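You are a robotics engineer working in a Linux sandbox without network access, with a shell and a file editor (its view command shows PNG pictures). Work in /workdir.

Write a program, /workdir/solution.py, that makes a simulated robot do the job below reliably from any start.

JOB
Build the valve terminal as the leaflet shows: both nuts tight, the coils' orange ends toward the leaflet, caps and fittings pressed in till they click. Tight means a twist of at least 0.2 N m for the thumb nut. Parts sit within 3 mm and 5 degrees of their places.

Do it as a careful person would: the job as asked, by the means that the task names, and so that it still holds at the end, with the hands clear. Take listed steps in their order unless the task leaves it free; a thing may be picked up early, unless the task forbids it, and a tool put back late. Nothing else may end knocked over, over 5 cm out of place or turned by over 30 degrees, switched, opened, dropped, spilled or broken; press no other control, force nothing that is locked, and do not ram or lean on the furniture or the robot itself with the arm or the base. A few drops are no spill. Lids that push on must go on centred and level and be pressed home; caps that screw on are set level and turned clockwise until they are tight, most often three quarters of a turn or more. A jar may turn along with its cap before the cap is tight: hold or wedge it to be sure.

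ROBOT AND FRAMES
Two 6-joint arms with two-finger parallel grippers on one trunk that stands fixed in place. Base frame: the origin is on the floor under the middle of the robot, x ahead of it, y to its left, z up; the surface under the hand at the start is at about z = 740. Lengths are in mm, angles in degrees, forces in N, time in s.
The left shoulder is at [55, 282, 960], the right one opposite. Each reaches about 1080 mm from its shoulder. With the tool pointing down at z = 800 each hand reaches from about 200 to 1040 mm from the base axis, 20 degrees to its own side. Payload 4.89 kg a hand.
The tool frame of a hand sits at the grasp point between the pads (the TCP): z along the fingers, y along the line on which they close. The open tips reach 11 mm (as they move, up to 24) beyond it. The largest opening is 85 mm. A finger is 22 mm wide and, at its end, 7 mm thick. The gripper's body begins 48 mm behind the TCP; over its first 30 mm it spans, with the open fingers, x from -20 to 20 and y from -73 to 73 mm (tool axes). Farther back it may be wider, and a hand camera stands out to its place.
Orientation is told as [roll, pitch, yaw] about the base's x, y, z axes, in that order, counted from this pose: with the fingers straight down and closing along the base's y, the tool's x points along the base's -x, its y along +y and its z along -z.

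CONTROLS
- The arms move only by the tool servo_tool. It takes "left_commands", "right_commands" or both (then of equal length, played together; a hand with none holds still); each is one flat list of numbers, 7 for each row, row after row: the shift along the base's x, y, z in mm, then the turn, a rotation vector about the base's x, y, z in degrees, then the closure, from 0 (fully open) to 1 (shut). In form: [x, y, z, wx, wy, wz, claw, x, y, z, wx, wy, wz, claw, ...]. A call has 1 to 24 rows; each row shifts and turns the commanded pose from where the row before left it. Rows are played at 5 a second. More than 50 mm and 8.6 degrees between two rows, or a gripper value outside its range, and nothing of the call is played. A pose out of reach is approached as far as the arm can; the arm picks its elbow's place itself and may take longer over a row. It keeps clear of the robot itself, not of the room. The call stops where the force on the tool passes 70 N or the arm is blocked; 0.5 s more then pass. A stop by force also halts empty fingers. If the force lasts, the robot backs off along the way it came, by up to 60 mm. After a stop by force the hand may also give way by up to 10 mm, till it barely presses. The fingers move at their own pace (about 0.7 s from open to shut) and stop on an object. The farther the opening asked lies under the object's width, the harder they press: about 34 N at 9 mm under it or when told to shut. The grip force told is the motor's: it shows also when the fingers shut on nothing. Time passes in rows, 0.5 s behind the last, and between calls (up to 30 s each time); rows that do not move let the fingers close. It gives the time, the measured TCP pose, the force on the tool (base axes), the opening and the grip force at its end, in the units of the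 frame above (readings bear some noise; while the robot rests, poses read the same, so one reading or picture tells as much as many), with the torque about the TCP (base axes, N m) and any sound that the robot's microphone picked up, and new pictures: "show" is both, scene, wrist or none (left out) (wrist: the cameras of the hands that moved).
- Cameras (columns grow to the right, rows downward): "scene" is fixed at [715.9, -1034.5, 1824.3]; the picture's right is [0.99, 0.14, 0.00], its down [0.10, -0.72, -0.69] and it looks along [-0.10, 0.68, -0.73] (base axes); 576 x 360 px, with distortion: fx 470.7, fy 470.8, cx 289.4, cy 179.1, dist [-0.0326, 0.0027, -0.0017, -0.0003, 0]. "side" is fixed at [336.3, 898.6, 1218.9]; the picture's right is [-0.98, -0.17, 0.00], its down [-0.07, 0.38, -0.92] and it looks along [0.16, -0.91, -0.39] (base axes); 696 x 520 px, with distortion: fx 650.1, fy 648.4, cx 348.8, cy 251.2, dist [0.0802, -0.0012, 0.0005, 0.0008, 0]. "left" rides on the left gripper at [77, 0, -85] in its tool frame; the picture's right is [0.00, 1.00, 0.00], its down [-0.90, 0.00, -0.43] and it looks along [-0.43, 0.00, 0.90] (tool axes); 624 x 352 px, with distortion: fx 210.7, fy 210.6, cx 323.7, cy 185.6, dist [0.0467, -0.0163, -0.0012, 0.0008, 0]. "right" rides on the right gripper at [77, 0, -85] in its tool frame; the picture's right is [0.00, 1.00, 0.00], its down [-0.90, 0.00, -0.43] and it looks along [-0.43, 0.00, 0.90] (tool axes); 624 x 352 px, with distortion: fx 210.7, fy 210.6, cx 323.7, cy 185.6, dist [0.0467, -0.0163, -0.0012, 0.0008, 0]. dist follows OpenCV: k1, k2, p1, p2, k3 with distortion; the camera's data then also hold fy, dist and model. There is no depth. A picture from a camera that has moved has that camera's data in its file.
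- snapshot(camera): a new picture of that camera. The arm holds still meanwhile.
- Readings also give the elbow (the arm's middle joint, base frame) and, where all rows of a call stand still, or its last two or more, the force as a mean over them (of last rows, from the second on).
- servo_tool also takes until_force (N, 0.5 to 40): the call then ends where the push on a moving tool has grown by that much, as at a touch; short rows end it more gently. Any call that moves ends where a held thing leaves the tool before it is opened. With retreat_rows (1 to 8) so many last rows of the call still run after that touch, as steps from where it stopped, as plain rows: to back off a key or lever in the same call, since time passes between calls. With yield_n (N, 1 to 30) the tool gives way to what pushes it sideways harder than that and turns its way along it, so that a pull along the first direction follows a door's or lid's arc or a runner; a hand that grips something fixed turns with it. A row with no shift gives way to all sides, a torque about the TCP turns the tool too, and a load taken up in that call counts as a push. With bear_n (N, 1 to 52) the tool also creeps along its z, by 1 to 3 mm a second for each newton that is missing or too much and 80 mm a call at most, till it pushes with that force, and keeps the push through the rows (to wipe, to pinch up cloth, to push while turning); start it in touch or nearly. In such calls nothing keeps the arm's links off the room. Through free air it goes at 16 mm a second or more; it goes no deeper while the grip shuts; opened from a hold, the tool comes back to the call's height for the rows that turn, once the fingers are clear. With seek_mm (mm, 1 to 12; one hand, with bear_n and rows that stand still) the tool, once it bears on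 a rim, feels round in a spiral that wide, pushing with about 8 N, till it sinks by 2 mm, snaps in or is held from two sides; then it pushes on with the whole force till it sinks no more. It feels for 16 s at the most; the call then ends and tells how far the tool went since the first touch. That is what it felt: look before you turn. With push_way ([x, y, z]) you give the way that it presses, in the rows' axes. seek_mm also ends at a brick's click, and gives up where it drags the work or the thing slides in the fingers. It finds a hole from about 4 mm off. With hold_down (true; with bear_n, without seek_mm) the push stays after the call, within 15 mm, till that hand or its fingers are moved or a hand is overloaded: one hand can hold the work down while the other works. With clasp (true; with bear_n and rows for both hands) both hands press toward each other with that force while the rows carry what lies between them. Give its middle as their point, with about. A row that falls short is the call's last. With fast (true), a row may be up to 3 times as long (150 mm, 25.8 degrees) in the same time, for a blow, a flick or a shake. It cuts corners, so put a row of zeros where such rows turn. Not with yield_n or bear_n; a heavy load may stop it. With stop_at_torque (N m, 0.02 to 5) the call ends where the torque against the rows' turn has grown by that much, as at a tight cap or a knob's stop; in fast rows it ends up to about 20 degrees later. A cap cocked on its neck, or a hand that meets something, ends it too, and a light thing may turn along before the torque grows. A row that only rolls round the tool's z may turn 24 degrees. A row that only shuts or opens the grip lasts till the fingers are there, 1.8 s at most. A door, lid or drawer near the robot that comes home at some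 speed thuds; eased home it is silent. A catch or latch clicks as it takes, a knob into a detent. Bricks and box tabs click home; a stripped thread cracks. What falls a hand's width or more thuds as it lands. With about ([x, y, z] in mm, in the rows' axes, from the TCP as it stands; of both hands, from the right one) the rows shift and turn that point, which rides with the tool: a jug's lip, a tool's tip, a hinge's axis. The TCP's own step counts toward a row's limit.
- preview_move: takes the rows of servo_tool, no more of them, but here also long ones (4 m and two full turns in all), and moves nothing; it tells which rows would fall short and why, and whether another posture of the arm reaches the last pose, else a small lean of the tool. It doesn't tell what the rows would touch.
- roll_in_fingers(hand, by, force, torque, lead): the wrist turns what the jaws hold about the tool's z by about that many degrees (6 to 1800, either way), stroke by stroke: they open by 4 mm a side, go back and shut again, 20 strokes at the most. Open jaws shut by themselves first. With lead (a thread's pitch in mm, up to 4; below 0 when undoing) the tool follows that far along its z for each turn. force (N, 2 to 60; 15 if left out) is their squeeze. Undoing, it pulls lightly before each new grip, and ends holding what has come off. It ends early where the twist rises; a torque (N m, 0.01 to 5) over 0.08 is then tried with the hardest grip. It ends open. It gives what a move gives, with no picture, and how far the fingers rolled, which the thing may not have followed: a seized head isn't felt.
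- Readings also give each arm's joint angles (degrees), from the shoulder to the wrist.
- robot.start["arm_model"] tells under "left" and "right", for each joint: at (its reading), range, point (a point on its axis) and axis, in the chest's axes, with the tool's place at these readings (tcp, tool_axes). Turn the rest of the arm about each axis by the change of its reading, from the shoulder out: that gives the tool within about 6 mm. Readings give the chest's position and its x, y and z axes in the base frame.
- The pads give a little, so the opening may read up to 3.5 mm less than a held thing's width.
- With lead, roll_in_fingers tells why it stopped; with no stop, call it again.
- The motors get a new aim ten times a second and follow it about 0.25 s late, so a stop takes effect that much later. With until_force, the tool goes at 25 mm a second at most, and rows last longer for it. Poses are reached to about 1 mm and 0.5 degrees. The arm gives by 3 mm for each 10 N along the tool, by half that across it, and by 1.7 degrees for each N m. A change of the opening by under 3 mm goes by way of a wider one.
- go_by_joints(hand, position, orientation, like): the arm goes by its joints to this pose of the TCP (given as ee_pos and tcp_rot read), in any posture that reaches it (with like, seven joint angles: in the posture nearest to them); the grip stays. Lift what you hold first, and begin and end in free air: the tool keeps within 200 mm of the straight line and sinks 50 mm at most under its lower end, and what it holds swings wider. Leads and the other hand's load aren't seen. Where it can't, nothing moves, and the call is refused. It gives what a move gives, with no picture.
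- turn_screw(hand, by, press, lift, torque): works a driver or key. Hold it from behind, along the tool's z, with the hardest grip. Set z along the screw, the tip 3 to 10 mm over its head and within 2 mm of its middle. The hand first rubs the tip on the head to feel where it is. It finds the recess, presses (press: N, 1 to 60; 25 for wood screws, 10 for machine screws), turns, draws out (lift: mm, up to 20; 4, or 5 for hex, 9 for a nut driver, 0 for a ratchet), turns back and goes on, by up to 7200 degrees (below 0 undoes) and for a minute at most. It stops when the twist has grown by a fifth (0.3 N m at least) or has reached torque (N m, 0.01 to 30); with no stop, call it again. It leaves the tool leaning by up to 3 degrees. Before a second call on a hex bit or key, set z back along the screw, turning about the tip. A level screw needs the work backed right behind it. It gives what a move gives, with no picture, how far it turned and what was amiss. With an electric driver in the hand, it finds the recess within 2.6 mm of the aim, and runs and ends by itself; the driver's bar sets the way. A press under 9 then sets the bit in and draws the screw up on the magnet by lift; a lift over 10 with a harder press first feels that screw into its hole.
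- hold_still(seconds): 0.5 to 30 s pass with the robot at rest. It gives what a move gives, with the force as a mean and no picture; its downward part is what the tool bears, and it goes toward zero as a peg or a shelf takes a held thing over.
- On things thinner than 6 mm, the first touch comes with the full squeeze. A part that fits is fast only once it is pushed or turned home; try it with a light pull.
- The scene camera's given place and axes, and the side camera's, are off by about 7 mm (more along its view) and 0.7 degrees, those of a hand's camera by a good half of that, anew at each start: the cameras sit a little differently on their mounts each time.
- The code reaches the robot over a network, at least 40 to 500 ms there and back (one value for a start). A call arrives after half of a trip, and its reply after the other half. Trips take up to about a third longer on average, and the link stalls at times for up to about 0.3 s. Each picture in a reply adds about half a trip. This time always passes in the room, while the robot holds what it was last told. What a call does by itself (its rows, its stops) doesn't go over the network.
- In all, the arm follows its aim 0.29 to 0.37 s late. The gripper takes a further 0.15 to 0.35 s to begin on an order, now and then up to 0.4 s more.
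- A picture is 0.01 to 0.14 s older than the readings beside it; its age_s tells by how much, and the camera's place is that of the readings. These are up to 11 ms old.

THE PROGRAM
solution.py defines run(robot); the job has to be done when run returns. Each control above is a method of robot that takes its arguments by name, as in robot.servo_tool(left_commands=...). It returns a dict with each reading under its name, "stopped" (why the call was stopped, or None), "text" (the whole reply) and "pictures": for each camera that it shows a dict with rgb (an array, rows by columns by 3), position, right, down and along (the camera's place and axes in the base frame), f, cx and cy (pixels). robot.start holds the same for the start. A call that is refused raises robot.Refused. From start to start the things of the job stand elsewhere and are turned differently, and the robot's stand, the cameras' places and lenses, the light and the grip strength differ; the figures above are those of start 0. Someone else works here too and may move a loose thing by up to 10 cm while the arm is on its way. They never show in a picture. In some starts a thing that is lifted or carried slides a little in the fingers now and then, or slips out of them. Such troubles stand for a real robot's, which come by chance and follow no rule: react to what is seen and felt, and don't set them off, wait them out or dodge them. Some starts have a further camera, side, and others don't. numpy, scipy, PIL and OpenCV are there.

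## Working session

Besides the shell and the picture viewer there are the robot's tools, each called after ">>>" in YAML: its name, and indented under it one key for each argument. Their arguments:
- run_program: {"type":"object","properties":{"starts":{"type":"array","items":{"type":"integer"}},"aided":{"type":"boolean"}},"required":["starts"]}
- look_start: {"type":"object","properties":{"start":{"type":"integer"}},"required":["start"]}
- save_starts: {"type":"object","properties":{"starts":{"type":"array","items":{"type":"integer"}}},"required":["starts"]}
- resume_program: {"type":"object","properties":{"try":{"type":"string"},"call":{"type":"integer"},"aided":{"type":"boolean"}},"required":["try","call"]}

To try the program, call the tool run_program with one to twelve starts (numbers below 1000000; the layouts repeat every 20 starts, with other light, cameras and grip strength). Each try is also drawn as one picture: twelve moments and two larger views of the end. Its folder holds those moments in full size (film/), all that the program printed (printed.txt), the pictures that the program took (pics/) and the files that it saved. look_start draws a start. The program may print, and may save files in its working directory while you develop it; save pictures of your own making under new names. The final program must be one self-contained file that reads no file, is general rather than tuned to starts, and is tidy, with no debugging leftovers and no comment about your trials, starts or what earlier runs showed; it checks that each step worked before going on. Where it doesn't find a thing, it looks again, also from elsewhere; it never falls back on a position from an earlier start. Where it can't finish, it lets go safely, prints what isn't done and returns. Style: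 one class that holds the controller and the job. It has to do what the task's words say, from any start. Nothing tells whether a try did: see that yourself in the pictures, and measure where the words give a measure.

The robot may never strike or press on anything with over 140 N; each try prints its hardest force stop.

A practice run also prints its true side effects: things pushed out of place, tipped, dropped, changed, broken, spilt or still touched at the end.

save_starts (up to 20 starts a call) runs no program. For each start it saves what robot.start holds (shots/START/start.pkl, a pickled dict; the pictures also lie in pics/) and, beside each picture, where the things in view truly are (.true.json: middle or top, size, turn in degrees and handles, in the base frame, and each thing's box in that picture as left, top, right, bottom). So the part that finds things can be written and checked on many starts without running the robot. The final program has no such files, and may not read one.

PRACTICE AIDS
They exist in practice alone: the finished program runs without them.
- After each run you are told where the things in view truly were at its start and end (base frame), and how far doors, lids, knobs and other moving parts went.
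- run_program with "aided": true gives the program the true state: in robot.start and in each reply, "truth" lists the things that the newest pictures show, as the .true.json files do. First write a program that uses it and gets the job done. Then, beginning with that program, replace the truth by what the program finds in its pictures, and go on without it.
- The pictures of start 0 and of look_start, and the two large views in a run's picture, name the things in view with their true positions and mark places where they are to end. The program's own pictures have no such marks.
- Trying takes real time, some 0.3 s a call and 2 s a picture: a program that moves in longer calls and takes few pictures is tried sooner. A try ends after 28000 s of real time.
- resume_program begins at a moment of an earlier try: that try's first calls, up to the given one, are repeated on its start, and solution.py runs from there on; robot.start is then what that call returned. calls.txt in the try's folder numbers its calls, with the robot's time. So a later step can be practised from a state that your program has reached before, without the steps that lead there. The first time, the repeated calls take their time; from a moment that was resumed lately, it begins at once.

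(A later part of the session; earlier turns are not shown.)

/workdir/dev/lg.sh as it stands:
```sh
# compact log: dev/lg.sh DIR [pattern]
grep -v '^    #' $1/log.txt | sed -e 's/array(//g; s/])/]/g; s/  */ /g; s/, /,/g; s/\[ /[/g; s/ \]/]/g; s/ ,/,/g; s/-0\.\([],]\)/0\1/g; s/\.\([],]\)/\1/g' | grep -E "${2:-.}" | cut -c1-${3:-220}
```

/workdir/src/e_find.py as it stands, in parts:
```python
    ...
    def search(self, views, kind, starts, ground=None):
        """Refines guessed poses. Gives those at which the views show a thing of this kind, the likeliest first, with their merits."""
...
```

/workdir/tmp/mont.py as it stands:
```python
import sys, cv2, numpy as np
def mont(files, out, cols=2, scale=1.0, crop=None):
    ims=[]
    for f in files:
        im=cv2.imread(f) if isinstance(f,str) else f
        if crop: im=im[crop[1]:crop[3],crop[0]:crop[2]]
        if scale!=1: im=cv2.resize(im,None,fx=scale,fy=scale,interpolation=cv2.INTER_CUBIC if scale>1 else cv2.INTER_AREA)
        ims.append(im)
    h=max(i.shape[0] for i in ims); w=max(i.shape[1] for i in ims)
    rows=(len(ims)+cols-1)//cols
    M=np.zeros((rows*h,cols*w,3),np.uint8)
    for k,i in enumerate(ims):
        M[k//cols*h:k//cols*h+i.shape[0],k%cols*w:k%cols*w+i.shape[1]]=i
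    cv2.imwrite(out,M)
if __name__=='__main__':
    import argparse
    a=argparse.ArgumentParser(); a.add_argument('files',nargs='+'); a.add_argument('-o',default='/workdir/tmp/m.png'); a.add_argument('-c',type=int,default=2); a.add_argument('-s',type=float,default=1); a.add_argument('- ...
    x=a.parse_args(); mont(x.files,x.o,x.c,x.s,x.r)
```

```bash
cd /workdir && cat dev/hook.py dev/eng.py dev/build.py dev/sub.py; ls runs | tail -30; sh dev/lg.sh runs/013_start19 'Trouble|nut|roll' 200 | head -70
```

```text
import pickle, time, traceback
np.set_printoptions(suppress=True, linewidth=200, precision=2, legacy='1.25')
class Logged:
    def __init__(self, robot):
        self.r = robot; self.start = robot.start; self.Refused = robot.Refused; self.log = open('log.txt', 'w'); self.dump = open('replies.pkl', 'wb'); self.n = 0; self.t0 = time.time()
        pickle.dump(robot.start, self.dump)
    def __getattr__(self, name):
        def call(**kw):
            r = getattr(self.r, name)(**kw); self.n += 1
            small = dict(r); small['pictures'] = {c: dict(p, rgb=cv2.imencode('.png', p['rgb'])[1]) for c, p in (r.get('pictures') or {}).items()}
            pickle.dump((name, kw, small), self.dump); self.dump.flush()
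            h = kw.get('hand') or ('left' if 'left_commands' in kw else 'right')
            extra = [x for x in r['text'].split('\n') if not x.startswith(('left', 'right', 'chest', 'clock', 'picture'))]
            if name != 'snapshot':
                print(f'    #{self.n} {r["clock"]:.0f}s', h[0], name[:5], len(kw.get(h + '_commands', [])) // 7, {k: v for k, v in kw.items() if 'comm' not in k} or '', r[h + '_ee_pos'], r[h + '_tcp_rot'], 'F', r[h + '_force'], 'w', r[h + '_grip_width'], extra or '', file=self.log, flush=True)
            return r
        return call
def run(robot):
    L = Logged(robot); job = ValveTerminal(L)
    job.note = lambda *a: print(f'[{L.n} {time.time() - L.t0:.0f}]', *a, file=L.log, flush=True)
    globals()['print'], plain = (lambda *a, **k: (plain(*a, **k), k or job.note('PRINT', *a))), __import__('builtins').print
    events = open('events.pkl', 'wb')
    pack = lambda v: NS(**{k: x for k, x in vars(v).items() if k not in ('image', 'open', 'rgb')}, png=cv2.imencode('.png', v.rgb)[1])
    def spy(name):
        method = getattr(job, name)
        def call(*a, **k):
            views = [job.look(job.load.hand)] if name == 'check_grip' else [a[0]] if isinstance(a[0], NS) else a[0]
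            pickle.dump(NS(tag=name, n=L.n, views=[pack(v) for v in views], mount=job.mount, balance=job.balance, fixtures=job.fixtures, parts=job.parts, load=job.load,
                           args=[x for x in a if isinstance(x, NS) and not hasattr(x, 'rgb')]), events); events.flush()
            return method(*a, **k)
        setattr(job, name, call)
    for name in ('check_grip', 'confirm', 'inspect', 'find_parts'): spy(name)
    survey = job.survey
    def logged_survey(*a):
        try: survey(*a)
        finally: job.note('survey', job.deck[:3, 3], *[p.kind[:3] + (' MISSING' if p.pose is None else ' %.2f' % p.merit + ('(%d,%d,%d t%.0f)' % (*p.pose[:3, 3], tilt(p.pose)) if tilt(p.pose) > 1 or p.merit < .5 or p.pose[2, 3] > 746 else '')) for p in job.parts if not p.seated])
    job.survey = logged_survey
    try: job.run()
    except Exception: job.note(traceback.format_exc()); raise
import sys, pickle, glob, json, time, os
sys.path.insert(0,'/workdir/tmp')
from mont import mont
src=''.join(open(f).read() for f in sorted(glob.glob('/workdir/src/*.py')))
fn=f'/tmp/engsrc{os.getpid()}.py'; open(fn,'w').write(src); exec(compile(src,fn,'exec'))
np.set_printoptions(suppress=True,linewidth=200,precision=2,legacy='1.25')
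NAME={'blue solenoid valve':'blue valve','white solenoid valve':'white valve','solenoid coil':'coil','clamp bar':'bar','red coil cap':'cap','thumb nut':'nut','exhaust silencer':'silencer'}
def true_pose(t):
    k=NAME[t['name']]; T=frame([*t['centre'][:2],t['foot_top_z'][0]],turn(0,0,t['yaw']+(0 if k=='bar' else 90)))
    return k,T@frame([6 if 'valve' in k else -6.3 if k=='coil' else 0,0,0])
def ready(s):
    d = pickle.load(open(sorted(glob.glob(f'/workdir/runs/*_start{s}/survey.pkl'))[-1], 'rb'))
    j=ValveTerminal(NS(start=d['log'][0]['read'])); V=[]; truth={}
    for l in d['log']:
        j.reply=dict(l['read'],pictures={l['hand']:l['pic']}); V.append(j.look(l['hand']))
        for t in l['truth'] or []: truth[(t['name'], *np.round(np.array(t['centre']) / 3))] = t
    j.set_deck(frame(d['M'])); j.q=j.calibrate(V)
    return j,V,list(truth.values())
def draw(v, items, scale=3):
    im = cv2.resize(v.rgb[:, :, ::-1], None, fx=scale, fy=scale, interpolation=cv2.INTER_CUBIC)
    for m, T in items:
        for p in (outline(v, m, T)[1] + .5) * scale - .5: im[int(round(p[1])), int(round(p[0]))] = (0, 255, 0)
    return im
def crop(v,m,T,size=36,scale=5,lines=True):
    c=project(v,apply(T,m.corners)).mean(0); g=np.stack(np.meshgrid(*[np.arange(-size*scale//2,size*scale//2)/scale]*2),-1)+c
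    im=np.clip(255*(np.clip(cv2.remap(v.image,g[...,0].astype('f4'),g[...,1].astype('f4'),cv2.INTER_CUBIC),0,255)/255)**.75,0,255).astype(np.uint8)[:,:,::-1].copy()
    if lines:
        for p in ((outline(v,m,T,gap=1.)[1]-c+size/2)*scale).round().astype(int):
            if (p>=0).all() and (p<size*scale).all(): im[p[1],p[0]]=(0,255,0)
    return im
ALL=(0,1,2,6,9,10,12,13,14,17,19)
def events(d):
    fn=f'/workdir/runs/{d}/events.pkl'
    f=open(fn if os.path.exists(fn) else f'/workdir/runs/{d}/replay/events.pkl','rb'); st=pickle.load(open(f'/workdir/runs/{d}/replies.pkl','rb'))
    while True:
        try: e=pickle.load(f)
        except EOFError: return
        e.run,e.st=d,st; yield e
def revive(e):
    j=ValveTerminal(NS(start=e.st)); j.mount,j.balance,j.fixtures,j.parts,j.load=e.mount,e.balance,e.fixtures,e.parts,e.load
    j.set_deck(e.fixtures['manifold'])
    for v in e.views: v.rgb=cv2.imdecode(v.png,1); j.develop(v)
    return j,e.views
import sys, glob
s = ''.join(open(f).read() for f in sorted(glob.glob('/workdir/src/*.py')))
if sys.argv[1:] == ['dev']: s += open('/workdir/dev/hook.py').read()
open('/workdir/solution.py', 'w').write(s); compile(s, 'solution.py', 'exec'); print(len(s.split('\n')), 'lines')
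def sub(f,a,b):
    f='/workdir/src/'+[x for x in __import__('os').listdir('/workdir/src') if x.startswith(f)][0]
    s=open(f).read(); assert s.count(a)==1,(f,a,s.count(a)); open(f,'w').write(s.replace(a,b))
009_start0
010_start0
010_start1
010_start2
011_start1
011_start10
011_start12
011_start13
011_start14
011_start17
011_start19
011_start2
011_start6
011_start9
012_start0
012_start3
012_start4
012_start5
013_start1
013_start11
013_start12
013_start13
013_start17
013_start18
013_start19
013_start2
013_start6
013_start7
013_start8
013_start9
[31 660] survey [597.73 -110.31 763.74] blu 0.68 whi 0.73 whi 0.67 blu 0.66 bar 0.79 nut 0.79 nut 0.66(797,-301,741 t16) coi 0.78 coi 0.77 coi 0.77 coi 0.77 cap 1.01 cap 0.94 cap 0.92 cap 0.88 sil 0.7
[132 947] plan nut ('right',3.0,[778,-183,774],[0,0,7],[0,0,30],40)
[133 951] confirm nut 0.77 0.69 [0.1 0.2 0]
[141 955] gripped nut 26.3 25.4
[143 959] in hand nut (0.73,0.65,[0,0.1,0],0.1) (0.82,0.77,[-0.4,0.1,0.7],2.3)
[145 962] lowered nut 6.0 
[148 964] inspect nut [0.72 1.25 -0.83]
[167 1181] PRINT Trouble: the nut does not get tight.
[203 1442] survey [597.73 -110.31 763.74] nut 0.75(796,-299,742 t24) nut 0.63(585,5,801 t0) coi 0.79 coi 0.78 coi 0.77 coi 0.74 cap 0.99 cap 0.99 cap 0.96 cap 0.90 sil 0.79 sil 0.57(616,-300,743 t71) 
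[203 1442] plan nut None
[226 1818] PRINT Trouble: the nut does not get tight.
[262 1994] survey [597.73 -110.31 763.74] nut 0.72(796,-299,742 t24) nut 0.60(585,5,801 t0) coi 0.79 coi 0.76 coi 0.76 coi 0.73 cap 1.00 cap 1.00 cap 0.93 cap 0.89 sil 0.79 sil 0.57(616,-300,743 t71) 
[262 1997] plan nut ('right',3.3,[586,6,832],[0,0,35],[0,0,30],38)
[263 2014] confirm nut 0.64 0.61 [-0.1 -0.1 0]
[271 2022] gripped nut 26.4 25.4
[272 2024] PRINT Trouble: the nut slipped out of the fingers.
[314 2217] survey [597.73 -110.31 763.74] nut 0.71(796,-299,742 t24) nut 0.51(585,6,822 t180) coi 0.79 coi 0.76 coi 0.76 coi 0.76 cap 1.03 cap 1.03 cap 1.00 cap 0.89 sil 0.78 sil 0.56(616,-300,743 t71
[314 2217] plan nut None
[316 2230] confirm nut 0.5 0.4 [-0.5 0. 0]
[322 2235] gripped nut 26.2 25.4
[323 2236] PRINT Trouble: the nut slipped out of the fingers.
[402 2589] survey [597.73 -110.31 763.74] nut 0.68(796,-299,743 t24) nut 0.43(584,15,816 t90) coi 0.79 coi 0.77 coi 0.77 coi 0.76 cap 1.02 cap 1.00 cap 0.99 cap 0.84 sil 0.78 sil 0.58(616,-300,743 t71
[402 2590] plan nut ('left',13.3,[588,-7,833],[45,6,-83],[-45,0,-90],38)
[404 2603] confirm nut 0.26 0.4 [-1.4 2.4 0]
[404 2603] PRINT Trouble: the nut is not where it was.
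[445 2772] survey [597.73 -110.31 763.74] nut 0.70(796,-301,741 t17) nut 0.52(585,6,822 t180) coi 0.78 coi 0.77 coi 0.77 coi 0.76 cap 1.02 cap 1.02 cap 1.00 cap 0.89 sil 0.78 sil 0.54(616,-300,743 t71
[445 2772] plan nut None
[446 2791] confirm nut 0.38 0.33 [-0.2 0.1 0]
[453 2798] gripped nut 26.9 25.4
[454 2801] PRINT Trouble: the nut slipped out of the fingers.
[496 3068] survey [597.73 -110.31 763.74] nut 0.72(796,-299,742 t24) nut 0.52(585,6,822 t180) coi 0.77 coi 0.76 coi 0.75 coi 0.74 cap 1.03 cap 1.00 cap 0.99 cap 0.87 sil 0.78 sil 0.59(616,-300,743 t71
[496 3069] plan nut None
[498 3096] confirm nut 0.38 0.35 [0. -0.2 0]
[503 3104] gripped nut 26.1 25.4
[504 3106] PRINT Trouble: the nut slipped out of the fingers.
[546 3348] survey [597.73 -110.31 763.74] nut 0.69(796,-299,742 t24) nut 0.51(585,6,822 t180) coi 0.78 coi 0.78 coi 0.76 coi 0.74 cap 1.02 cap 1.01 cap 0.99 cap 0.86 sil 0.77 sil 0.57(616,-299,744 t74
[546 3348] plan nut None
[548 3373] confirm nut 0.37 0.26 [-0.7 -0.3 0]
[552 3380] gripped nut 25.8 25.4
[553 3382] PRINT Trouble: the nut slipped out of the fingers.
[595 3619] survey [597.73 -110.31 763.74] nut 0.70(796,-299,742 t24) nut 0.49(585,6,822 t180) coi 0.77 coi 0.77 coi 0.76 coi 0.75 cap 1.02 cap 0.97 cap 0.97 cap 0.90 sil 0.78 sil 0.57(616,-300,743 t71
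[595 3619] plan nut None
[597 3644] confirm nut 0.48 0.38 [0.4 0. 0]
[601 3650] gripped nut 26.4 25.4
[602 3652] PRINT Trouble: the nut slipped out of the fingers.
[644 3883] survey [597.73 -110.31 763.74] nut 0.75(796,-299,742 t24) nut 0.52(585,6,822 t180) coi 0.81 coi 0.76 coi 0.75 coi 0.73 cap 1.02 cap 1.00 cap 1.00 cap 0.91 sil 0.79 sil 0.57(616,-300,743 t71
[644 3883] plan nut None
[645 3905] confirm nut 0.43 0.36 [-0.1 0.3 0]
[651 3914] gripped nut 26.6 25.4
[652 3917] PRINT Trouble: the nut slipped out of the fingers.
[694 4173] survey [597.73 -110.31 763.74] nut 0.71(796,-299,742 t24) nut 0.50(585,6,822 t180) coi 0.82 coi 0.76 coi 0.76 coi 0.74 cap 1.03 cap 1.01 cap 0.98 cap 0.89 sil 0.77 sil 0.56(616,-300,743 t71
[694 4173] plan nut None
[696 4200] confirm nut 0.38 0.35 [-0. 0.1 0]
[703 4208] gripped nut 26.4 25.4
[704 4211] PRINT Trouble: the nut slipped out of the fingers.
[746 4437] survey [597.73 -110.31 763.74] nut 0.73(796,-299,742 t24) nut 0.52(585,5,822 t180) coi 0.79 coi 0.77 coi 0.76 coi 0.76 cap 1.02 cap 1.01 cap 0.98 cap 0.90 sil 0.80 sil 0.57(616,-300,743 t71
[746 4437] plan nut None
[747 4456] confirm nut 0.45 0.32 [-0.4 0.1 0]
[752 4463] gripped nut 26.7 25.4
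[753 4464] PRINT Trouble: the nut slipped out of the fingers.
[795 4707] survey [597.73 -110.31 763.74] nut 0.70(796,-299,742 t24) nut 0.52(585,6,822 t180) coi 0.81 coi 0.78 coi 0.75 coi 0.68 cap 1.04 cap 0.98 cap 0.98 cap 0.88 sil 0.79 sil 0.59(616,-299,743 t73
[795 4707] plan nut None
[797 4733] confirm nut 0.36 0.32 [-0.2 -0.2 0]
[802 4740] gripped nut 25.8 25.4
[803 4742] PRINT Trouble: the nut slipped out of the fingers.
[845 4981] survey [597.73 -110.31 763.74] nut 0.71(796,-299,742 t24) nut 0.53(585,6,822 t180) coi 0.78 coi 0.76 coi 0.76 coi 0.73 cap 1.03 cap 1.00 cap 0.98 cap 0.89 sil 0.80 sil 0.57(616,-300,743 t71
[845 4981] plan nut None
[846 5008] confirm nut 0.42 0.35 [-0.3 -0. 0]
[850 5015] gripped nut 26.7 25.4
[851 5017] PRINT Trouble: the nut slipped out of the fingers.
```

```bash
cd /workdir && sed -n '/#14[3-9] /,/#168 /p' runs/013_start19/log.txt | cut -c1-420 | head -40; echo; sed -n '/#20[4-9] /,/#227 /p' runs/013_start19/log.txt | cut -c1-420 | head -40
```

```text
    #143 451s r servo 13 {'show': 'wrist'} [582.7, 5.7, 858.7] [0.0, 0.0, 29.9] F [-0.7, 0.1, -0.6] w 26.3 
[143 959] in hand nut (0.73, 0.65, array([0. , 0.1, 0. ]), 0.1) (0.82, 0.77, array([-0.4,  0.1,  0.7]), 2.3)
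    #144 453s r servo 2  [585.2, 5.9, 852.4] [0.0, 0.0, 29.9] F [0.4, 0.2, -1.0] w 26.3 
    #145 455s r servo 8 {'until_force': 4} [585.6, 6.1, 838.1] [0.1, 0.0, 29.9] F [0.0, -0.4, 0.2] w 26.3 ["stopped in row 8 (right hand): the force on the tool changed by as much as was asked; the commanded pose now lies on the row's line, as far along as the tool got"]
[145 962] lowered nut 6.0 
    #146 456s r servo 1  [585.6, 6.2, 838.2] [0.1, 0.0, 29.9] F [-0.5, -1.0, 0.4] w 33.8 
    #147 458s r servo 3  [585.4, 6.1, 858.2] [0.1, 0.0, 29.9] F [0.8, -0.2, 0.5] w 33.8 
    #148 460s r servo 5 {'show': 'wrist'} [586.2, 6.8, 898.8] [0.1, 0.0, 29.9] F [-0.4, 0.2, 0.8] w 33.8 
[148 964] inspect nut [ 0.72  1.25 -0.83]
    #149 462s r servo 3  [585.6, 4.5, 854.6] [0.1, 0.2, 30.0] F [-0.1, 0.5, 1.1] w 36.0 
    #150 463s r servo 2  [585.6, 5.8, 855.7] [0.1, 0.2, 30.0] F [-0.3, 0.0, 0.4] w 36.0 
    #151 465s r servo 6 {'until_force': 5} [584.5, 6.0, 833.5] [-0.3, -0.4, 30.0] F [-0.1, -0.1, -0.2] w 36.0 
    #152 466s r servo 2  [584.6, 6.1, 833.5] [0.1, 0.2, 30.0] F [0.4, -0.4, -0.6] w 36.0 
    #153 468s r servo 2  [585.1, 5.4, 833.6] [0.1, 0.2, 30.0] F [-0.3, 0.3, 0.7] w 36.0 
    #154 532s r roll_ 0 {'hand': 'right', 'by': 1080, 'lead': 1, 'torque': 0.35} [585.6, 6.1, 831.9] [0.2, -0.9, -119.8] F [-0.3, -0.3, 0.0] w 39.5 ['fingers rolled: 1050.0', 'strokes: 7']
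    #155 533s r servo 2  [584.6, 5.1, 833.0] [-0.2, -0.3, -119.8] F [-1.2, 0.2, 0.8] w 39.5 
    #156 534s r servo 2  [585.4, 6.2, 833.9] [0.0, 0.2, -119.8] F [-1.2, -0.4, 0.0] w 39.5 
    #157 597s r roll_ 0 {'hand': 'right', 'by': 1080, 'lead': 1, 'torque': 0.35} [585.5, 6.0, 831.8] [0.1, -0.5, -119.6] F [-0.7, 0.3, -1.5] w 40.4 ['fingers rolled: 900.0', 'strokes: 6']
    #158 598s r servo 2  [585.6, 6.0, 832.9] [-0.3, 0.2, -119.6] F [0.9, 0.0, 0.5] w 40.4 
    #159 664s r roll_ 0 {'hand': 'right', 'by': 1080, 'lead': 1, 'torque': 0.35} [585.6, 6.2, 832.2] [-0.1, 0.4, -119.3] F [0.6, 0.7, 1.0] w 39.9 ['fingers rolled: 720.0', 'strokes: 7']
    #160 665s r servo 2  [585.9, 6.4, 833.2] [-0.2, -0.1, -119.3] F [0.4, 0.0, -0.3] w 39.9 
    #161 666s r servo 2  [584.5, 5.2, 834.4] [0.4, 0.2, -119.3] F [0.0, -1.3, -0.4] w 39.9 
    #162 668s r servo 2  [585.3, 5.9, 833.3] [-0.3, -0.1, -119.3] F [-0.6, -0.1, -0.3] w 39.9 
    #163 706s r roll_ 0 {'hand': 'right', 'by': 1080, 'lead': 1, 'torque': 0.35} [585.5, 6.1, 833.4] [-0.3, 0.2, -51.8] F [0.4, -0.2, -0.8] w 40.9 ['fingers rolled: 267.0', 'strokes: 4', 'stopped: it turns too hard, or the strokes slip, at about 0.29 N m']
    #164 776s r roll_ 0 {'hand': 'right', 'by': 1080, 'lead': 1, 'torque': 0.35} [585.8, 6.4, 832.6] [-0.2, 0.5, -120.8] F [0.5, 0.5, 0.1] w 41.3 ['fingers rolled: 970.0', 'strokes: 6']
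    #165 777s r servo 2  [585.2, 5.6, 833.7] [-0.4, 0.1, -120.8] F [-0.6, -0.7, -0.1] w 41.3 
    #166 778s r servo 2  [585.2, 5.7, 833.6] [0.1, -0.1, -120.8] F [0.2, -0.7, -0.2] w 41.3 
    #167 817s r roll_ 0 {'hand': 'right', 'by': 1080, 'lead': 1, 'torque': 0.35} [585.6, 5.5, 833.4] [0.2, 0.1, -53.0] F [-1.1, -0.6, 1.1] w 41.1 ['fingers rolled: 267.0', 'strokes: 4', 'stopped: it turns too hard, or the strokes slip, at about 0.29 N m']
[167 1181] PRINT Trouble: the nut does not get tight.
    #168 819s r servo 4  [586.4, 6.5, 872.8] [0.2, 0.1, -53.0] F [0.4, 0.7, 0.5] w 41.1 

    #204 1004s r servo 19  [586.3, 4.7, 855.9] [-0.1, 0.0, 30.3] F [-0.1, 0.4, -0.4] w 35.8 
    #205 1005s r servo 2  [584.7, 6.1, 855.7] [0.4, 0.1, 29.8] F [0.5, 0.3, -0.8] w 35.8 
    #206 1006s r servo 2  [585.0, 5.9, 855.6] [-0.1, 0.0, 30.3] F [0.8, -0.3, 0.1] w 35.8 
    #207 1008s r servo 6 {'until_force': 5} [584.6, 5.7, 834.3] [-0.1, 0.0, 29.8] F [-0.5, -0.3, -0.7] w 35.8 
    #208 1010s r servo 2  [584.7, 5.8, 833.4] [-0.1, 0.0, 29.8] F [-0.5, 0.5, 0.2] w 35.8 
    #209 1070s r roll_ 0 {'hand': 'right', 'by': 1080, 'lead': 1, 'torque': 0.35} [585.4, 5.5, 832.8] [-0.4, -0.1, -119.7] F [0.1, -0.1, -0.6] w 41.0 ['fingers rolled: 690.0', 'strokes: 7']
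    #210 1071s r servo 2  [586.0, 4.7, 832.9] [0.1, -0.2, -119.7] F [1.0, -0.3, 0.1] w 41.0 
    #211 1072s r servo 2  [584.6, 6.1, 833.9] [0.1, -0.2, -119.7] F [-0.4, -0.2, 0.3] w 41.0 
    #212 1073s r servo 2  [585.2, 5.5, 833.6] [-0.3, 0.4, -119.7] F [-1.0, -0.7, 0.3] w 41.0 
    #213 1074s r servo 2  [585.8, 6.2, 832.5] [0.1, -0.2, -119.7] F [1.0, 0.8, 0.4] w 41.0 
    #214 1135s r roll_ 0 {'hand': 'right', 'by': 1080, 'lead': 1, 'torque': 0.35} [585.6, 6.1, 831.9] [-0.2, -0.1, -52.0] F [0.0, 0.7, 0.0] w 40.9 ['fingers rolled: 447.0', 'strokes: 7', 'stopped: it turns too hard, or the strokes slip, at about 0.29 N m']
    #215 1136s r servo 2  [585.5, 6.0, 833.0] [-0.2, -0.1, -52.0] F [0.7, 0.6, 0.3] w 40.9 
    #216 1206s r roll_ 0 {'hand': 'right', 'by': 1080, 'lead': 1, 'torque': 0.35} [585.8, 6.5, 833.2] [-0.3, -0.6, -121.4] F [-0.2, -0.2, 0.5] w 41.0 ['fingers rolled: 970.0', 'strokes: 6']
    #217 1207s r servo 2  [586.4, 5.4, 833.4] [0.3, -0.2, -121.4] F [-0.2, 0.4, -0.2] w 41.0 
    #218 1208s r servo 2  [585.1, 5.9, 833.3] [-0.2, -0.1, -121.4] F [0.0, -0.3, -0.3] w 41.0 
    #219 1285s r roll_ 0 {'hand': 'right', 'by': 1080, 'lead': 1, 'torque': 0.35} [585.7, 5.8, 833.3] [0.0, 0.6, -50.6] F [-0.7, -0.1, 0.3] w 40.4 ['fingers rolled: 650.0', 'strokes: 8']
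    #220 1286s r servo 2  [585.6, 5.8, 833.3] [0.0, 0.1, -50.6] F [-0.2, -1.0, -0.8] w 40.4 
    #221 1354s r roll_ 0 {'hand': 'right', 'by': 1080, 'lead': 1, 'torque': 0.35} [585.7, 6.5, 832.4] [-0.3, -0.3, -119.6] F [0.4, 0.5, -0.2] w 40.3 ['fingers rolled: 970.0', 'strokes: 6']
    #222 1355s r servo 2  [585.7, 6.3, 833.3] [-0.1, 0.1, -119.6] F [-0.4, 0.1, 0.0] w 40.3 
    #223 1356s r servo 2  [584.9, 5.3, 833.2] [0.4, 0.0, -119.6] F [0.0, -0.3, -0.1] w 40.3 
    #224 1357s r servo 2  [585.9, 6.0, 833.4] [-0.2, 0.1, -119.6] F [-0.6, -0.3, 0.3] w 40.3 
    #225 1358s r servo 2  [585.0, 5.4, 833.2] [-0.1, 0.1, -119.6] F [0.2, -0.5, -0.7] w 40.3 
    #226 1432s r roll_ 0 {'hand': 'right', 'by': 1080, 'lead': 1, 'torque': 0.35} [585.7, 6.0, 832.6] [-0.3, 0.1, -56.6] F [-0.2, -0.8, -0.1] w 40.4 ['fingers rolled: 658.0', 'strokes: 8']
[226 1818] PRINT Trouble: the nut does not get tight.
    #227 1434s r servo 4  [585.2, 5.8, 872.5] [-0.3, 0.1, -56.6] F [1.1, -0.7, -0.7] w 40.4 
```

```bash
cd /workdir && for s in 1 2 6 8 9 12 13 17 18 11; do echo == $s; grep 'roll_' runs/013_start$s/log.txt | sed -e "s/{'hand.*torque': 0.35}//" | python3 -c "
import sys,re
for l in sys.stdin:
    m=re.search(r'#(\d+) (\d+)s (\w) roll_ 0 +\[(.*?)\] \[(.*?)\] F \[(.*?)\] w (\S+) (.*)',l)
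    print(m.group(1),m.group(2),m.group(3),m.group(4),'|',m.group(6),'|',m.group(8)[:170]) if m else print(l[:200])
"; done
```

```text
== 1
137 446 l 535.5, 56.1, 830.5 | 0.2, 0.8, 0.1 | ['fingers rolled: 1050.0', 'strokes: 7']
140 513 l 535.3, 56.0, 832.2 | 0.2, 0.2, -0.2 | ['fingers rolled: 900.0', 'strokes: 6']
142 551 l 535.2, 56.0, 832.7 | 0.3, 0.4, 0.3 | ['fingers rolled: 227.0', 'strokes: 4', 'stopped: the twist at the wrist rose to the torque asked for']
167 666 r 535.5, -176.0, 830.9 | 0.7, -0.2, -0.1 | ['fingers rolled: 1050.0', 'strokes: 7']
169 731 r 535.2, -176.0, 832.4 | -0.1, -0.8, 0.1 | ['fingers rolled: 900.0', 'strokes: 6']
171 769 r 535.5, -175.9, 832.9 | 0.6, -0.3, 0.1 | ['fingers rolled: 227.0', 'strokes: 4', 'stopped: the twist at the wrist rose to the torque asked for']
== 2
164 590 r 635.5, -43.6, 829.8 | -0.1, 0.3, 0.4 | ['fingers rolled: 1060.0', 'strokes: 7']
167 656 r 635.3, -44.1, 831.6 | 0.0, -1.5, -0.1 | ['fingers rolled: 900.0', 'strokes: 6']
169 693 r 636.1, -43.2, 832.7 | -0.5, -0.9, -0.1 | ['fingers rolled: 230.0', 'strokes: 4', 'stopped: the twist at the wrist rose to the torque asked for']
197 813 r 635.4, -276.1, 830.6 | 0.8, -0.2, 0.1 | ['fingers rolled: 1050.0', 'strokes: 7']
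199 877 r 635.6, -276.2, 830.8 | -0.8, -0.6, 0.1 | ['fingers rolled: 900.0', 'strokes: 6']
202 916 r 635.7, -276.0, 834.1 | -0.9, 1.0, -0.2 | ['fingers rolled: 230.0', 'strokes: 4', 'stopped: the twist at the wrist rose to the torque asked for']
== 6
173 573 r 585.3, 56.0, 831.1 | -0.1, -0.2, 0.3 | ['fingers rolled: 1070.0', 'strokes: 7']
175 637 r 585.4, 56.1, 830.0 | -0.6, 0.0, -0.4 | ['fingers rolled: 900.0', 'strokes: 6']
178 674 r 585.6, 56.2, 831.7 | 0.3, 0.3, -0.7 | ['fingers rolled: 210.0', 'strokes: 4', 'stopped: the twist at the wrist rose to the torque asked for']
198 776 r 585.5, -176.2, 830.3 | -0.3, 0.1, -0.5 | ['fingers rolled: 1050.0', 'strokes: 7']
200 839 r 585.4, -176.2, 831.2 | 0.3, 0.4, 0.2 | ['fingers rolled: 900.0', 'strokes: 6']
202 875 r 585.7, -175.7, 831.8 | -0.8, -0.6, 0.1 | ['fingers rolled: 229.0', 'strokes: 4', 'stopped: the twist at the wrist rose to the torque asked for']
== 8
125 416 r 585.6, 6.3, 830.7 | -0.2, -0.2, -0.4 | ['fingers rolled: 1040.0', 'strokes: 7']
128 484 r 585.4, 6.4, 831.3 | 0.6, 0.0, -0.5 | ['fingers rolled: 900.0', 'strokes: 6']
130 523 r 585.6, 6.1, 833.3 | -0.6, -1.4, 0.8 | ['fingers rolled: 250.0', 'strokes: 4', 'stopped: the twist at the wrist rose to the torque asked for']
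230 976 r 585.9, -225.5, 831.1 | 0.4, -0.8, -0.4 | ['fingers rolled: 1040.0', 'strokes: 7']
233 1045 r 585.3, -225.7, 831.8 | 0.3, 0.4, 0.1 | ['fingers rolled: 910.0', 'strokes: 6']
235 1083 r 585.6, -225.7, 832.5 | -0.8, 0.0, 0.9 | ['fingers rolled: 224.0', 'strokes: 4', 'stopped: the twist at the wrist rose to the torque asked for']
== 9
122 480 r 635.5, -44.1, 832.0 | -0.2, -0.6, -0.2 | ['fingers rolled: 1040.0', 'strokes: 7']
124 546 r 635.3, -44.0, 832.3 | -0.1, -0.4, 0.5 | ['fingers rolled: 900.0', 'strokes: 6']
126 584 r 635.8, -43.6, 832.9 | -0.2, 0.4, 0.2 | ['fingers rolled: 252.0', 'strokes: 4', 'stopped: the twist at the wrist rose to the torque asked for']
148 702 r 635.6, -275.7, 832.2 | -0.7, 0.4, 1.1 | ['fingers rolled: 1050.0', 'strokes: 7']
150 768 r 635.7, -275.4, 831.9 | -0.5, -0.9, -0.6 | ['fingers rolled: 900.0', 'strokes: 6']
152 806 r 635.3, -276.1, 833.2 | -0.1, 0.3, 0.2 | ['fingers rolled: 227.0', 'strokes: 4', 'stopped: the twist at the wrist rose to the torque asked for']
== 12
136 468 r 585.3, 55.7, 830.1 | 0.1, 0.1, 0.4 | ['fingers rolled: 1050.0', 'strokes: 7']
138 534 r 585.3, 56.1, 831.4 | 0.5, -1.0, 0.3 | ['fingers rolled: 900.0', 'strokes: 6']
140 573 r 585.5, 55.8, 832.2 | 0.2, -0.3, -0.5 | ['fingers rolled: 224.0', 'strokes: 4', 'stopped: the twist at the wrist rose to the torque asked for']
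163 682 r 585.3, -176.5, 830.5 | 0.3, 0.4, -0.6 | ['fingers rolled: 1050.0', 'strokes: 7']
166 750 r 585.0, -176.8, 831.4 | 1.1, -0.4, -0.7 | ['fingers rolled: 900.0', 'strokes: 6']
169 790 r 585.8, -176.1, 833.0 | 1.3, 0.4, 0.3 | ['fingers rolled: 234.0', 'strokes: 4', 'stopped: the twist at the wrist rose to the torque asked for']
== 13
132 448 r 635.5, 55.9, 830.3 | 0.0, -0.4, -0.3 | ['fingers rolled: 1050.0', 'strokes: 7']
134 511 r 635.2, 55.8, 831.5 | 0.1, 0.6, 0.6 | ['fingers rolled: 900.0', 'strokes: 6']
137 559 r 635.5, 56.2, 833.8 | -0.2, -0.3, 1.0 | ['fingers rolled: 257.0', 'strokes: 5', 'stopped: the twist at the wrist rose to the torque asked for']
168 676 r 635.5, -175.9, 831.8 | -0.7, 0.8, 0.0 | ['fingers rolled: 1060.0', 'strokes: 7']
170 739 r 635.7, -176.4, 832.2 | 0.4, -0.8, -0.1 | ['fingers rolled: 900.0', 'strokes: 6']
173 821 r 635.6, -176.0, 833.9 | -0.5, 0.5, -0.7 | ['fingers rolled: 536.0', 'strokes: 9']
176 889 r 635.4, -176.2, 833.0 | 0.2, -1.2, 0.8 | ['fingers rolled: 508.0', 'strokes: 8', 'stopped: the twist at the wrist rose to the torque asked for']
== 17
316 1318 r 585.6, 5.8, 830.5 | 0.5, 0.7, 0.0 | ['fingers rolled: 1050.0', 'strokes: 7']
319 1385 r 585.6, 5.2, 831.9 | -1.0, -0.1, -0.2 | ['fingers rolled: 900.0', 'strokes: 6']
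323 1426 r 585.5, 6.1, 833.8 | -0.5, 0.6, -0.5 | ['fingers rolled: 227.0', 'strokes: 4', 'stopped: the twist at the wrist rose to the torque asked for']
345 1540 r 585.6, -226.0, 830.7 | -0.4, 0.5, -0.5 | ['fingers rolled: 1040.0', 'strokes: 7']
350 1611 r 585.5, -225.9, 832.9 | -0.4, 0.2, 0.1 | ['fingers rolled: 900.0', 'strokes: 6']
353 1650 r 585.5, -226.1, 832.7 | 0.2, 0.3, 0.4 | ['fingers rolled: 253.0', 'strokes: 4', 'stopped: the twist at the wrist rose to the torque asked for']
== 18
246 880 r 535.3, 155.6, 831.6 | 0.3, -0.8, 0.0 | ['fingers rolled: 1060.0', 'strokes: 7']
249 948 r 535.6, 156.1, 832.9 | 0.6, 0.4, 0.5 | ['fingers rolled: 900.0', 'strokes: 6']
251 985 r 535.5, 156.5, 833.3 | 0.4, 0.0, 0.0 | ['fingers rolled: 230.0', 'strokes: 4', 'stopped: the twist at the wrist rose to the torque asked for']
279 1108 l 535.2, -75.8, 831.9 | 0.5, -0.3, 0.2 | ['fingers rolled: 1060.0', 'strokes: 7']
281 1174 l 535.5, -76.2, 831.8 | 0.2, 1.2, 1.0 | ['fingers rolled: 900.0', 'strokes: 6']
284 1213 l 536.0, -76.2, 832.7 | -0.8, 0.1, 0.1 | ['fingers rolled: 225.0', 'strokes: 4', 'stopped: the twist at the wrist rose to the torque asked for']
== 11
139 465 l 635.2, 106.1, 832.4 | 0.0, 0.2, 0.1 | ['fingers rolled: 1050.0', 'strokes: 7']
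141 531 l 635.2, 105.9, 831.2 | -0.3, -0.9, -0.5 | ['fingers rolled: 900.0', 'strokes: 6']
143 599 l 635.2, 106.5, 832.5 | 0.0, -0.5, 0.8 | ['fingers rolled: 603.0', 'strokes: 6', 'stopped: the twist at the wrist rose to the torque asked for']
624 3062 r 635.3, -126.3, 832.7 | -0.5, 0.7, -0.2 | ['fingers rolled: 154.0', 'strokes: 4', 'stopped: it turns too hard, or the strokes slip, at about 0.19 N m']
626 3090 r 635.5, -126.0, 833.3 | -0.5, 0.6, 0.2 | ['fingers rolled: 164.0', 'strokes: 4', 'stopped: it turns too hard, or the strokes slip, at about 0.18 N m']
627 3118 r 636.2, -125.5, 833.6 | 1.1, 0.2, 0.0 | ['fingers rolled: 175.0', 'strokes: 4', 'stopped: it turns too hard, or the strokes slip, at about 0.13 N m']
632 3150 r 635.4, -125.9, 833.5 | 0.8, -0.4, 0.0 | ['fingers rolled: 165.0', 'strokes: 4', 'stopped: it turns too hard, or the strokes slip, at about 0.16 N m']
634 3179 r 635.6, -125.9, 833.6 | 0.4, 0.7, 0.6 | ['fingers rolled: 155.0', 'strokes: 4', 'stopped: it turns too hard, or the strokes slip, at about 0.16 N m']
635 3206 r 635.4, -126.0, 833.6 | 0.3, 0.0, 0.0 | ['fingers rolled: 165.0', 'strokes: 4', 'stopped: it turns too hard, or the strokes slip, at about 0.18 N m']
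```

```bash
cd /workdir && ls -la runs/013_start19 | head -30; cat runs/013_start19/printed.txt | tail -8; sh dev/lg.sh runs/013_start11 'Trouble|nut|survey' 260 | sed -n '1,200p' | cut -c1-250 | head -90
```

```text
total 436096
drwxr-xr-x  4 agent agent      4096 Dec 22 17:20 .
drwxr-xr-x 39 agent agent      4096 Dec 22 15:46 ..
-rw-r--r--  1 agent agent     22666 Jan  1  1970 calls.txt
-rw-r--r--  1 agent agent 280507489 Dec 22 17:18 events.pkl
drwxr-xr-x  2 agent agent      4096 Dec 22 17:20 film
-rw-r--r--  1 agent agent   1461231 Jan  1  1970 film.png
-rw-r--r--  1 agent agent    113571 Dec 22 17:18 log.txt
drwxr-xr-x  2 agent agent     36864 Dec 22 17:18 pics
-rw-r--r--  1 agent agent       850 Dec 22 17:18 printed.txt
-rw-r--r--  1 agent agent 164287223 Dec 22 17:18 replies.pkl
-rw-r--r--  1 agent agent     87568 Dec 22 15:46 solution.py
Trouble: the nut slipped out of the fingers.
Trouble: the nut slipped out of the fingers.
Trouble: the nut slipped out of the fingers.
Trouble: the nut slipped out of the fingers.
Trouble: the nut slipped out of the fingers.
Trouble: the nut slipped out of the fingers.
Giving up: the nut slipped out of the fingers.
Not done: nut, nut, coil, coil, coil, coil, cap, cap, cap, cap, silencer, silencer, gauge, green fitting.
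[24 371] survey [647.74 -9.95 763.58] blu 0.70 whi 0.78 whi 0.72 blu 0.67 bar 0.79 nut 0.71 nut 0.67 coi 0.72 coi 0.67 coi 0.63 coi 0.63 cap 0.85 cap 0.78 cap 0.74 cap 0.60 sil 0.67 sil 0.62 gau 0.70 gre 0.68
[118 618] plan nut ('left',3.6,[830,146,774],[0,0,0],[0,0,-15],38)
[119 623] confirm nut 0.73 0.67 [0.2 -0.1 0]
[124 627] gripped nut 26.2 25.4
[126 632] in hand nut (0.72,0.61,[-0.4,0.1,0],0.1) (0.78,0.7,[-0.5,0.2,0.1],2.6)
[129 636] lowered nut 12.4 
[130 642] sought nut 5.0 
[133 645] inspect nut [0.77 1.1 -0.98]
[144 775] inspect nut [0.64 0.44 0.02]
[144 786] plan nut ('right',5.2,[864,-31,774],[0,0,81],[0,0,15],38)
[146 792] confirm nut 0.74 0.66 [-0.2 0.3 0]
[151 796] gripped nut 26.5 25.4
[153 803] in hand nut (0.59,0.49,[0.4,0.2,0],-0.1) (0.71,0.64,[0.2,0.2,0.2],-3.2)
[157 808] lowered nut 18.4 
[158 825] sought nut 17.9 
[159 841] sought nut 17.6 
[160 856] sought nut 17.4 
[162 859] in hand nut (0.18,0.34,[-0.1,0,0],-0.0) (0.25,0.4,[1,0.1,-0.7],-8.3)
[168 867] lowered nut 19.5 
[169 876] sought nut 14.0 
[170 891] sought nut 9.0 
[171 898] sought nut 8.7 
[173 901] in hand nut (0.46,0.32,[0.2,0,0],0.0) (0.64,0.58,[2,0,-1.6],-16.5)
[179 909] lowered nut 21.0 
[180 922] sought nut 15.0 
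[181 928] sought nut 9.5 
[182 942] sought nut 4.1 
[185 945] inspect nut [0.01 0.48 0.27]
[189 949] pushed nut -4.4 
[190 949] PRINT Trouble: the nut is not on its seat.
[279 1733] survey [647.74 -9.95 763.58] nut 0.32(588,-139,776 t90) coi 0.74 coi 0.70 coi 0.68 coi 0.67 cap 0.95 cap 0.94 cap 0.88 cap 0.63 sil 0.64 sil 0.60 gau 0.72 gre 0.67
[279 1734] plan nut ('right',14.3,[585,-116,791],[-50,-14,67],[45,0,90],38)
[284 1757] PRINT Trouble: the nut could not be reached: the fingers met something.
[373 2355] survey [647.74 -9.95 763.58] nut 0.31(601,-133,778 t81) coi 0.75 coi 0.72 coi 0.64 coi 0.64 cap 0.95 cap 0.90 cap 0.88 cap 0.69 sil 0.64 sil 0.63 gau 0.74 gre 0.67
[373 2356] plan nut ('right',12.1,[581,-123,796],[-13,-36,-45],[45,0,-90],35)
[374 2368] confirm nut 0.27 0.22 [2.1 -1.6 0]
[374 2368] PRINT Trouble: the nut is not where it was.
[461 2922] survey [647.74 -9.95 763.58] nut MISSING coi 0.83 coi 0.76 coi 0.68 coi 0.60 cap 0.97 cap 0.94 cap 0.79 cap 0.60(705,48,738 t17) sil 0.68 sil 0.62 gau 0.74 gre 0.64
[461 2922] PRINT Trouble: no nut is to be seen.
[546 3677] survey [647.74 -9.95 763.58] nut 0.38(585,-135,776 t74) coi 0.81 coi 0.72 coi 0.65 coi 0.60 cap 0.97 cap 0.90 cap 0.89 cap 0.71 sil 0.68 sil 0.64 gau 0.75 gre 0.63
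[546 3679] plan nut ('right',12.7,[589,-117,796],[-38,1,37],[45,0,90],38)
[551 3710] gripped nut 27.9 25.4
[553 3720] PRINT Trouble: the nut slipped out of the fingers.
[586 3921] survey [647.74 -9.95 763.58] nut 0.64(596,-127,768 t0) coi 0.79 coi 0.78 coi 0.62 coi 0.60 cap 0.82 cap 0.79 cap 0.70 cap 0.61 sil 0.73 sil 0.63 gau 0.71 gre 0.65
[586 3922] plan nut ('right',3.1,[596,-128,799],[0,0,15],[0,0,15],38)
[587 3944] confirm nut 0.53 0.4 [0.3 0.5 0]
[592 3953] gripped nut 26.9 25.4
[594 3959] in hand nut (0.32,0.31,[-0.4,0.1,0],-0.0) (0.46,0.56,[-0.9,0.2,0.9],-8.6)
[600 3972] lowered nut 18.6 
[601 3999] sought nut 18.2 
[602 4029] sought nut 18.2 
[603 4056] sought nut 17.9 
[605 4061] in hand nut (0.24,0.28,[-0.1,0,0],0.0) (0.4,0.49,[-1.1,0.1,1.5],-9.9)
[611 4073] lowered nut 15.8 
[612 4085] sought nut 9.8 
[613 4098] sought nut 1.9 
[616 4102] inspect nut [0.01 0.56 0.94]
[619 4107] pushed nut -2.1 
[635 4246] PRINT Trouble: the nut does not get tight.
[668 4444] survey [647.74 -9.95 763.58] nut 0.42(586,-138,773 t45) coi 0.73 coi 0.63 coi 0.60 coi 0.59 cap 0.85 cap 0.84 cap 0.70 cap 0.63 sil 0.68 sil 0.61 gau 0.70 gre 0.66
[668 4448] plan nut ('right',6.6,[593,-134,795],[-8,12,33],[30,0,90],38)
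[669 4468] confirm nut 0.44 0.28 [-0.7 -0.1 0]
[676 4478] gripped nut 27.5 25.4
[678 4488] in hand nut (0.23,0.11,[0.5,0,0],0.0) (0.82,0.71,[-1.6,0.3,2.7],-33.7)
[681 4497] lowered nut 20.6 
[682 4524] sought nut 20.6 
[683 4553] sought nut 20.3 
[684 4562] sought nut 14.5 
[686 4568] in hand nut (0.52,0.56,[0,0.1,0],-0.1) (0.6,0.66,[-1.8,0.1,1.9],-3.4)
[691 4577] lowered nut 20.8 
[692 4600] sought nut 20.6 
[693 4622] sought nut 20.7 
[694 4644] sought nut 20.6 
[696 4649] in hand nut (0.54,0.56,[0,0.1,0],-0.1) (0.62,0.64,[-1.1,0,1.2],-2.7)
[701 4657] lowered nut 20.8 
[702 4679] sought nut 20.9 
[703 4701] sought nut 21.0 
[704 4725] sought nut 20.6 
[705 4726] PRINT Trouble: the nut does not go onto its seat.
[707 4736] in hand nut (0.46,0.39,[0.1,0,0],-0.1) (0.61,0.53,[-1.3,0,1.7],-5.1)
[712 4744] confirm nut 0.24 0.26 [0.8 3.2 0]
[712 4744] PRINT Trouble: the nut is not where it was.
[791 5278] survey [647.74 -9.95 763.58] nut 0.78(418,-187,751 t0) coi 0.70 coi 0.66 coi 0.62 coi 0.61 cap 0.94 cap 0.88 cap 0.74 cap MISSING sil 0.68 sil 0.63 gau 0.76 gre 0.67
[791 5279] plan nut ('right',2.5,[418,-187,781],[0,0,11],[0,0,15],40)
[792 5300] confirm nut 0.63 0.51 [-0.2 0.3 0]
[796 5306] gripped nut 27.1 25.4
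[798 5313] in hand nut (0.29,0.16,[2.4,0,0.1],0.0) (0.4,0.44,[1.6,0,2.6],4.9)
[803 5320] lowered nut 20.6 
[804 5343] sought nut 17.6 
[805 5365] sought nut 16.7 
```

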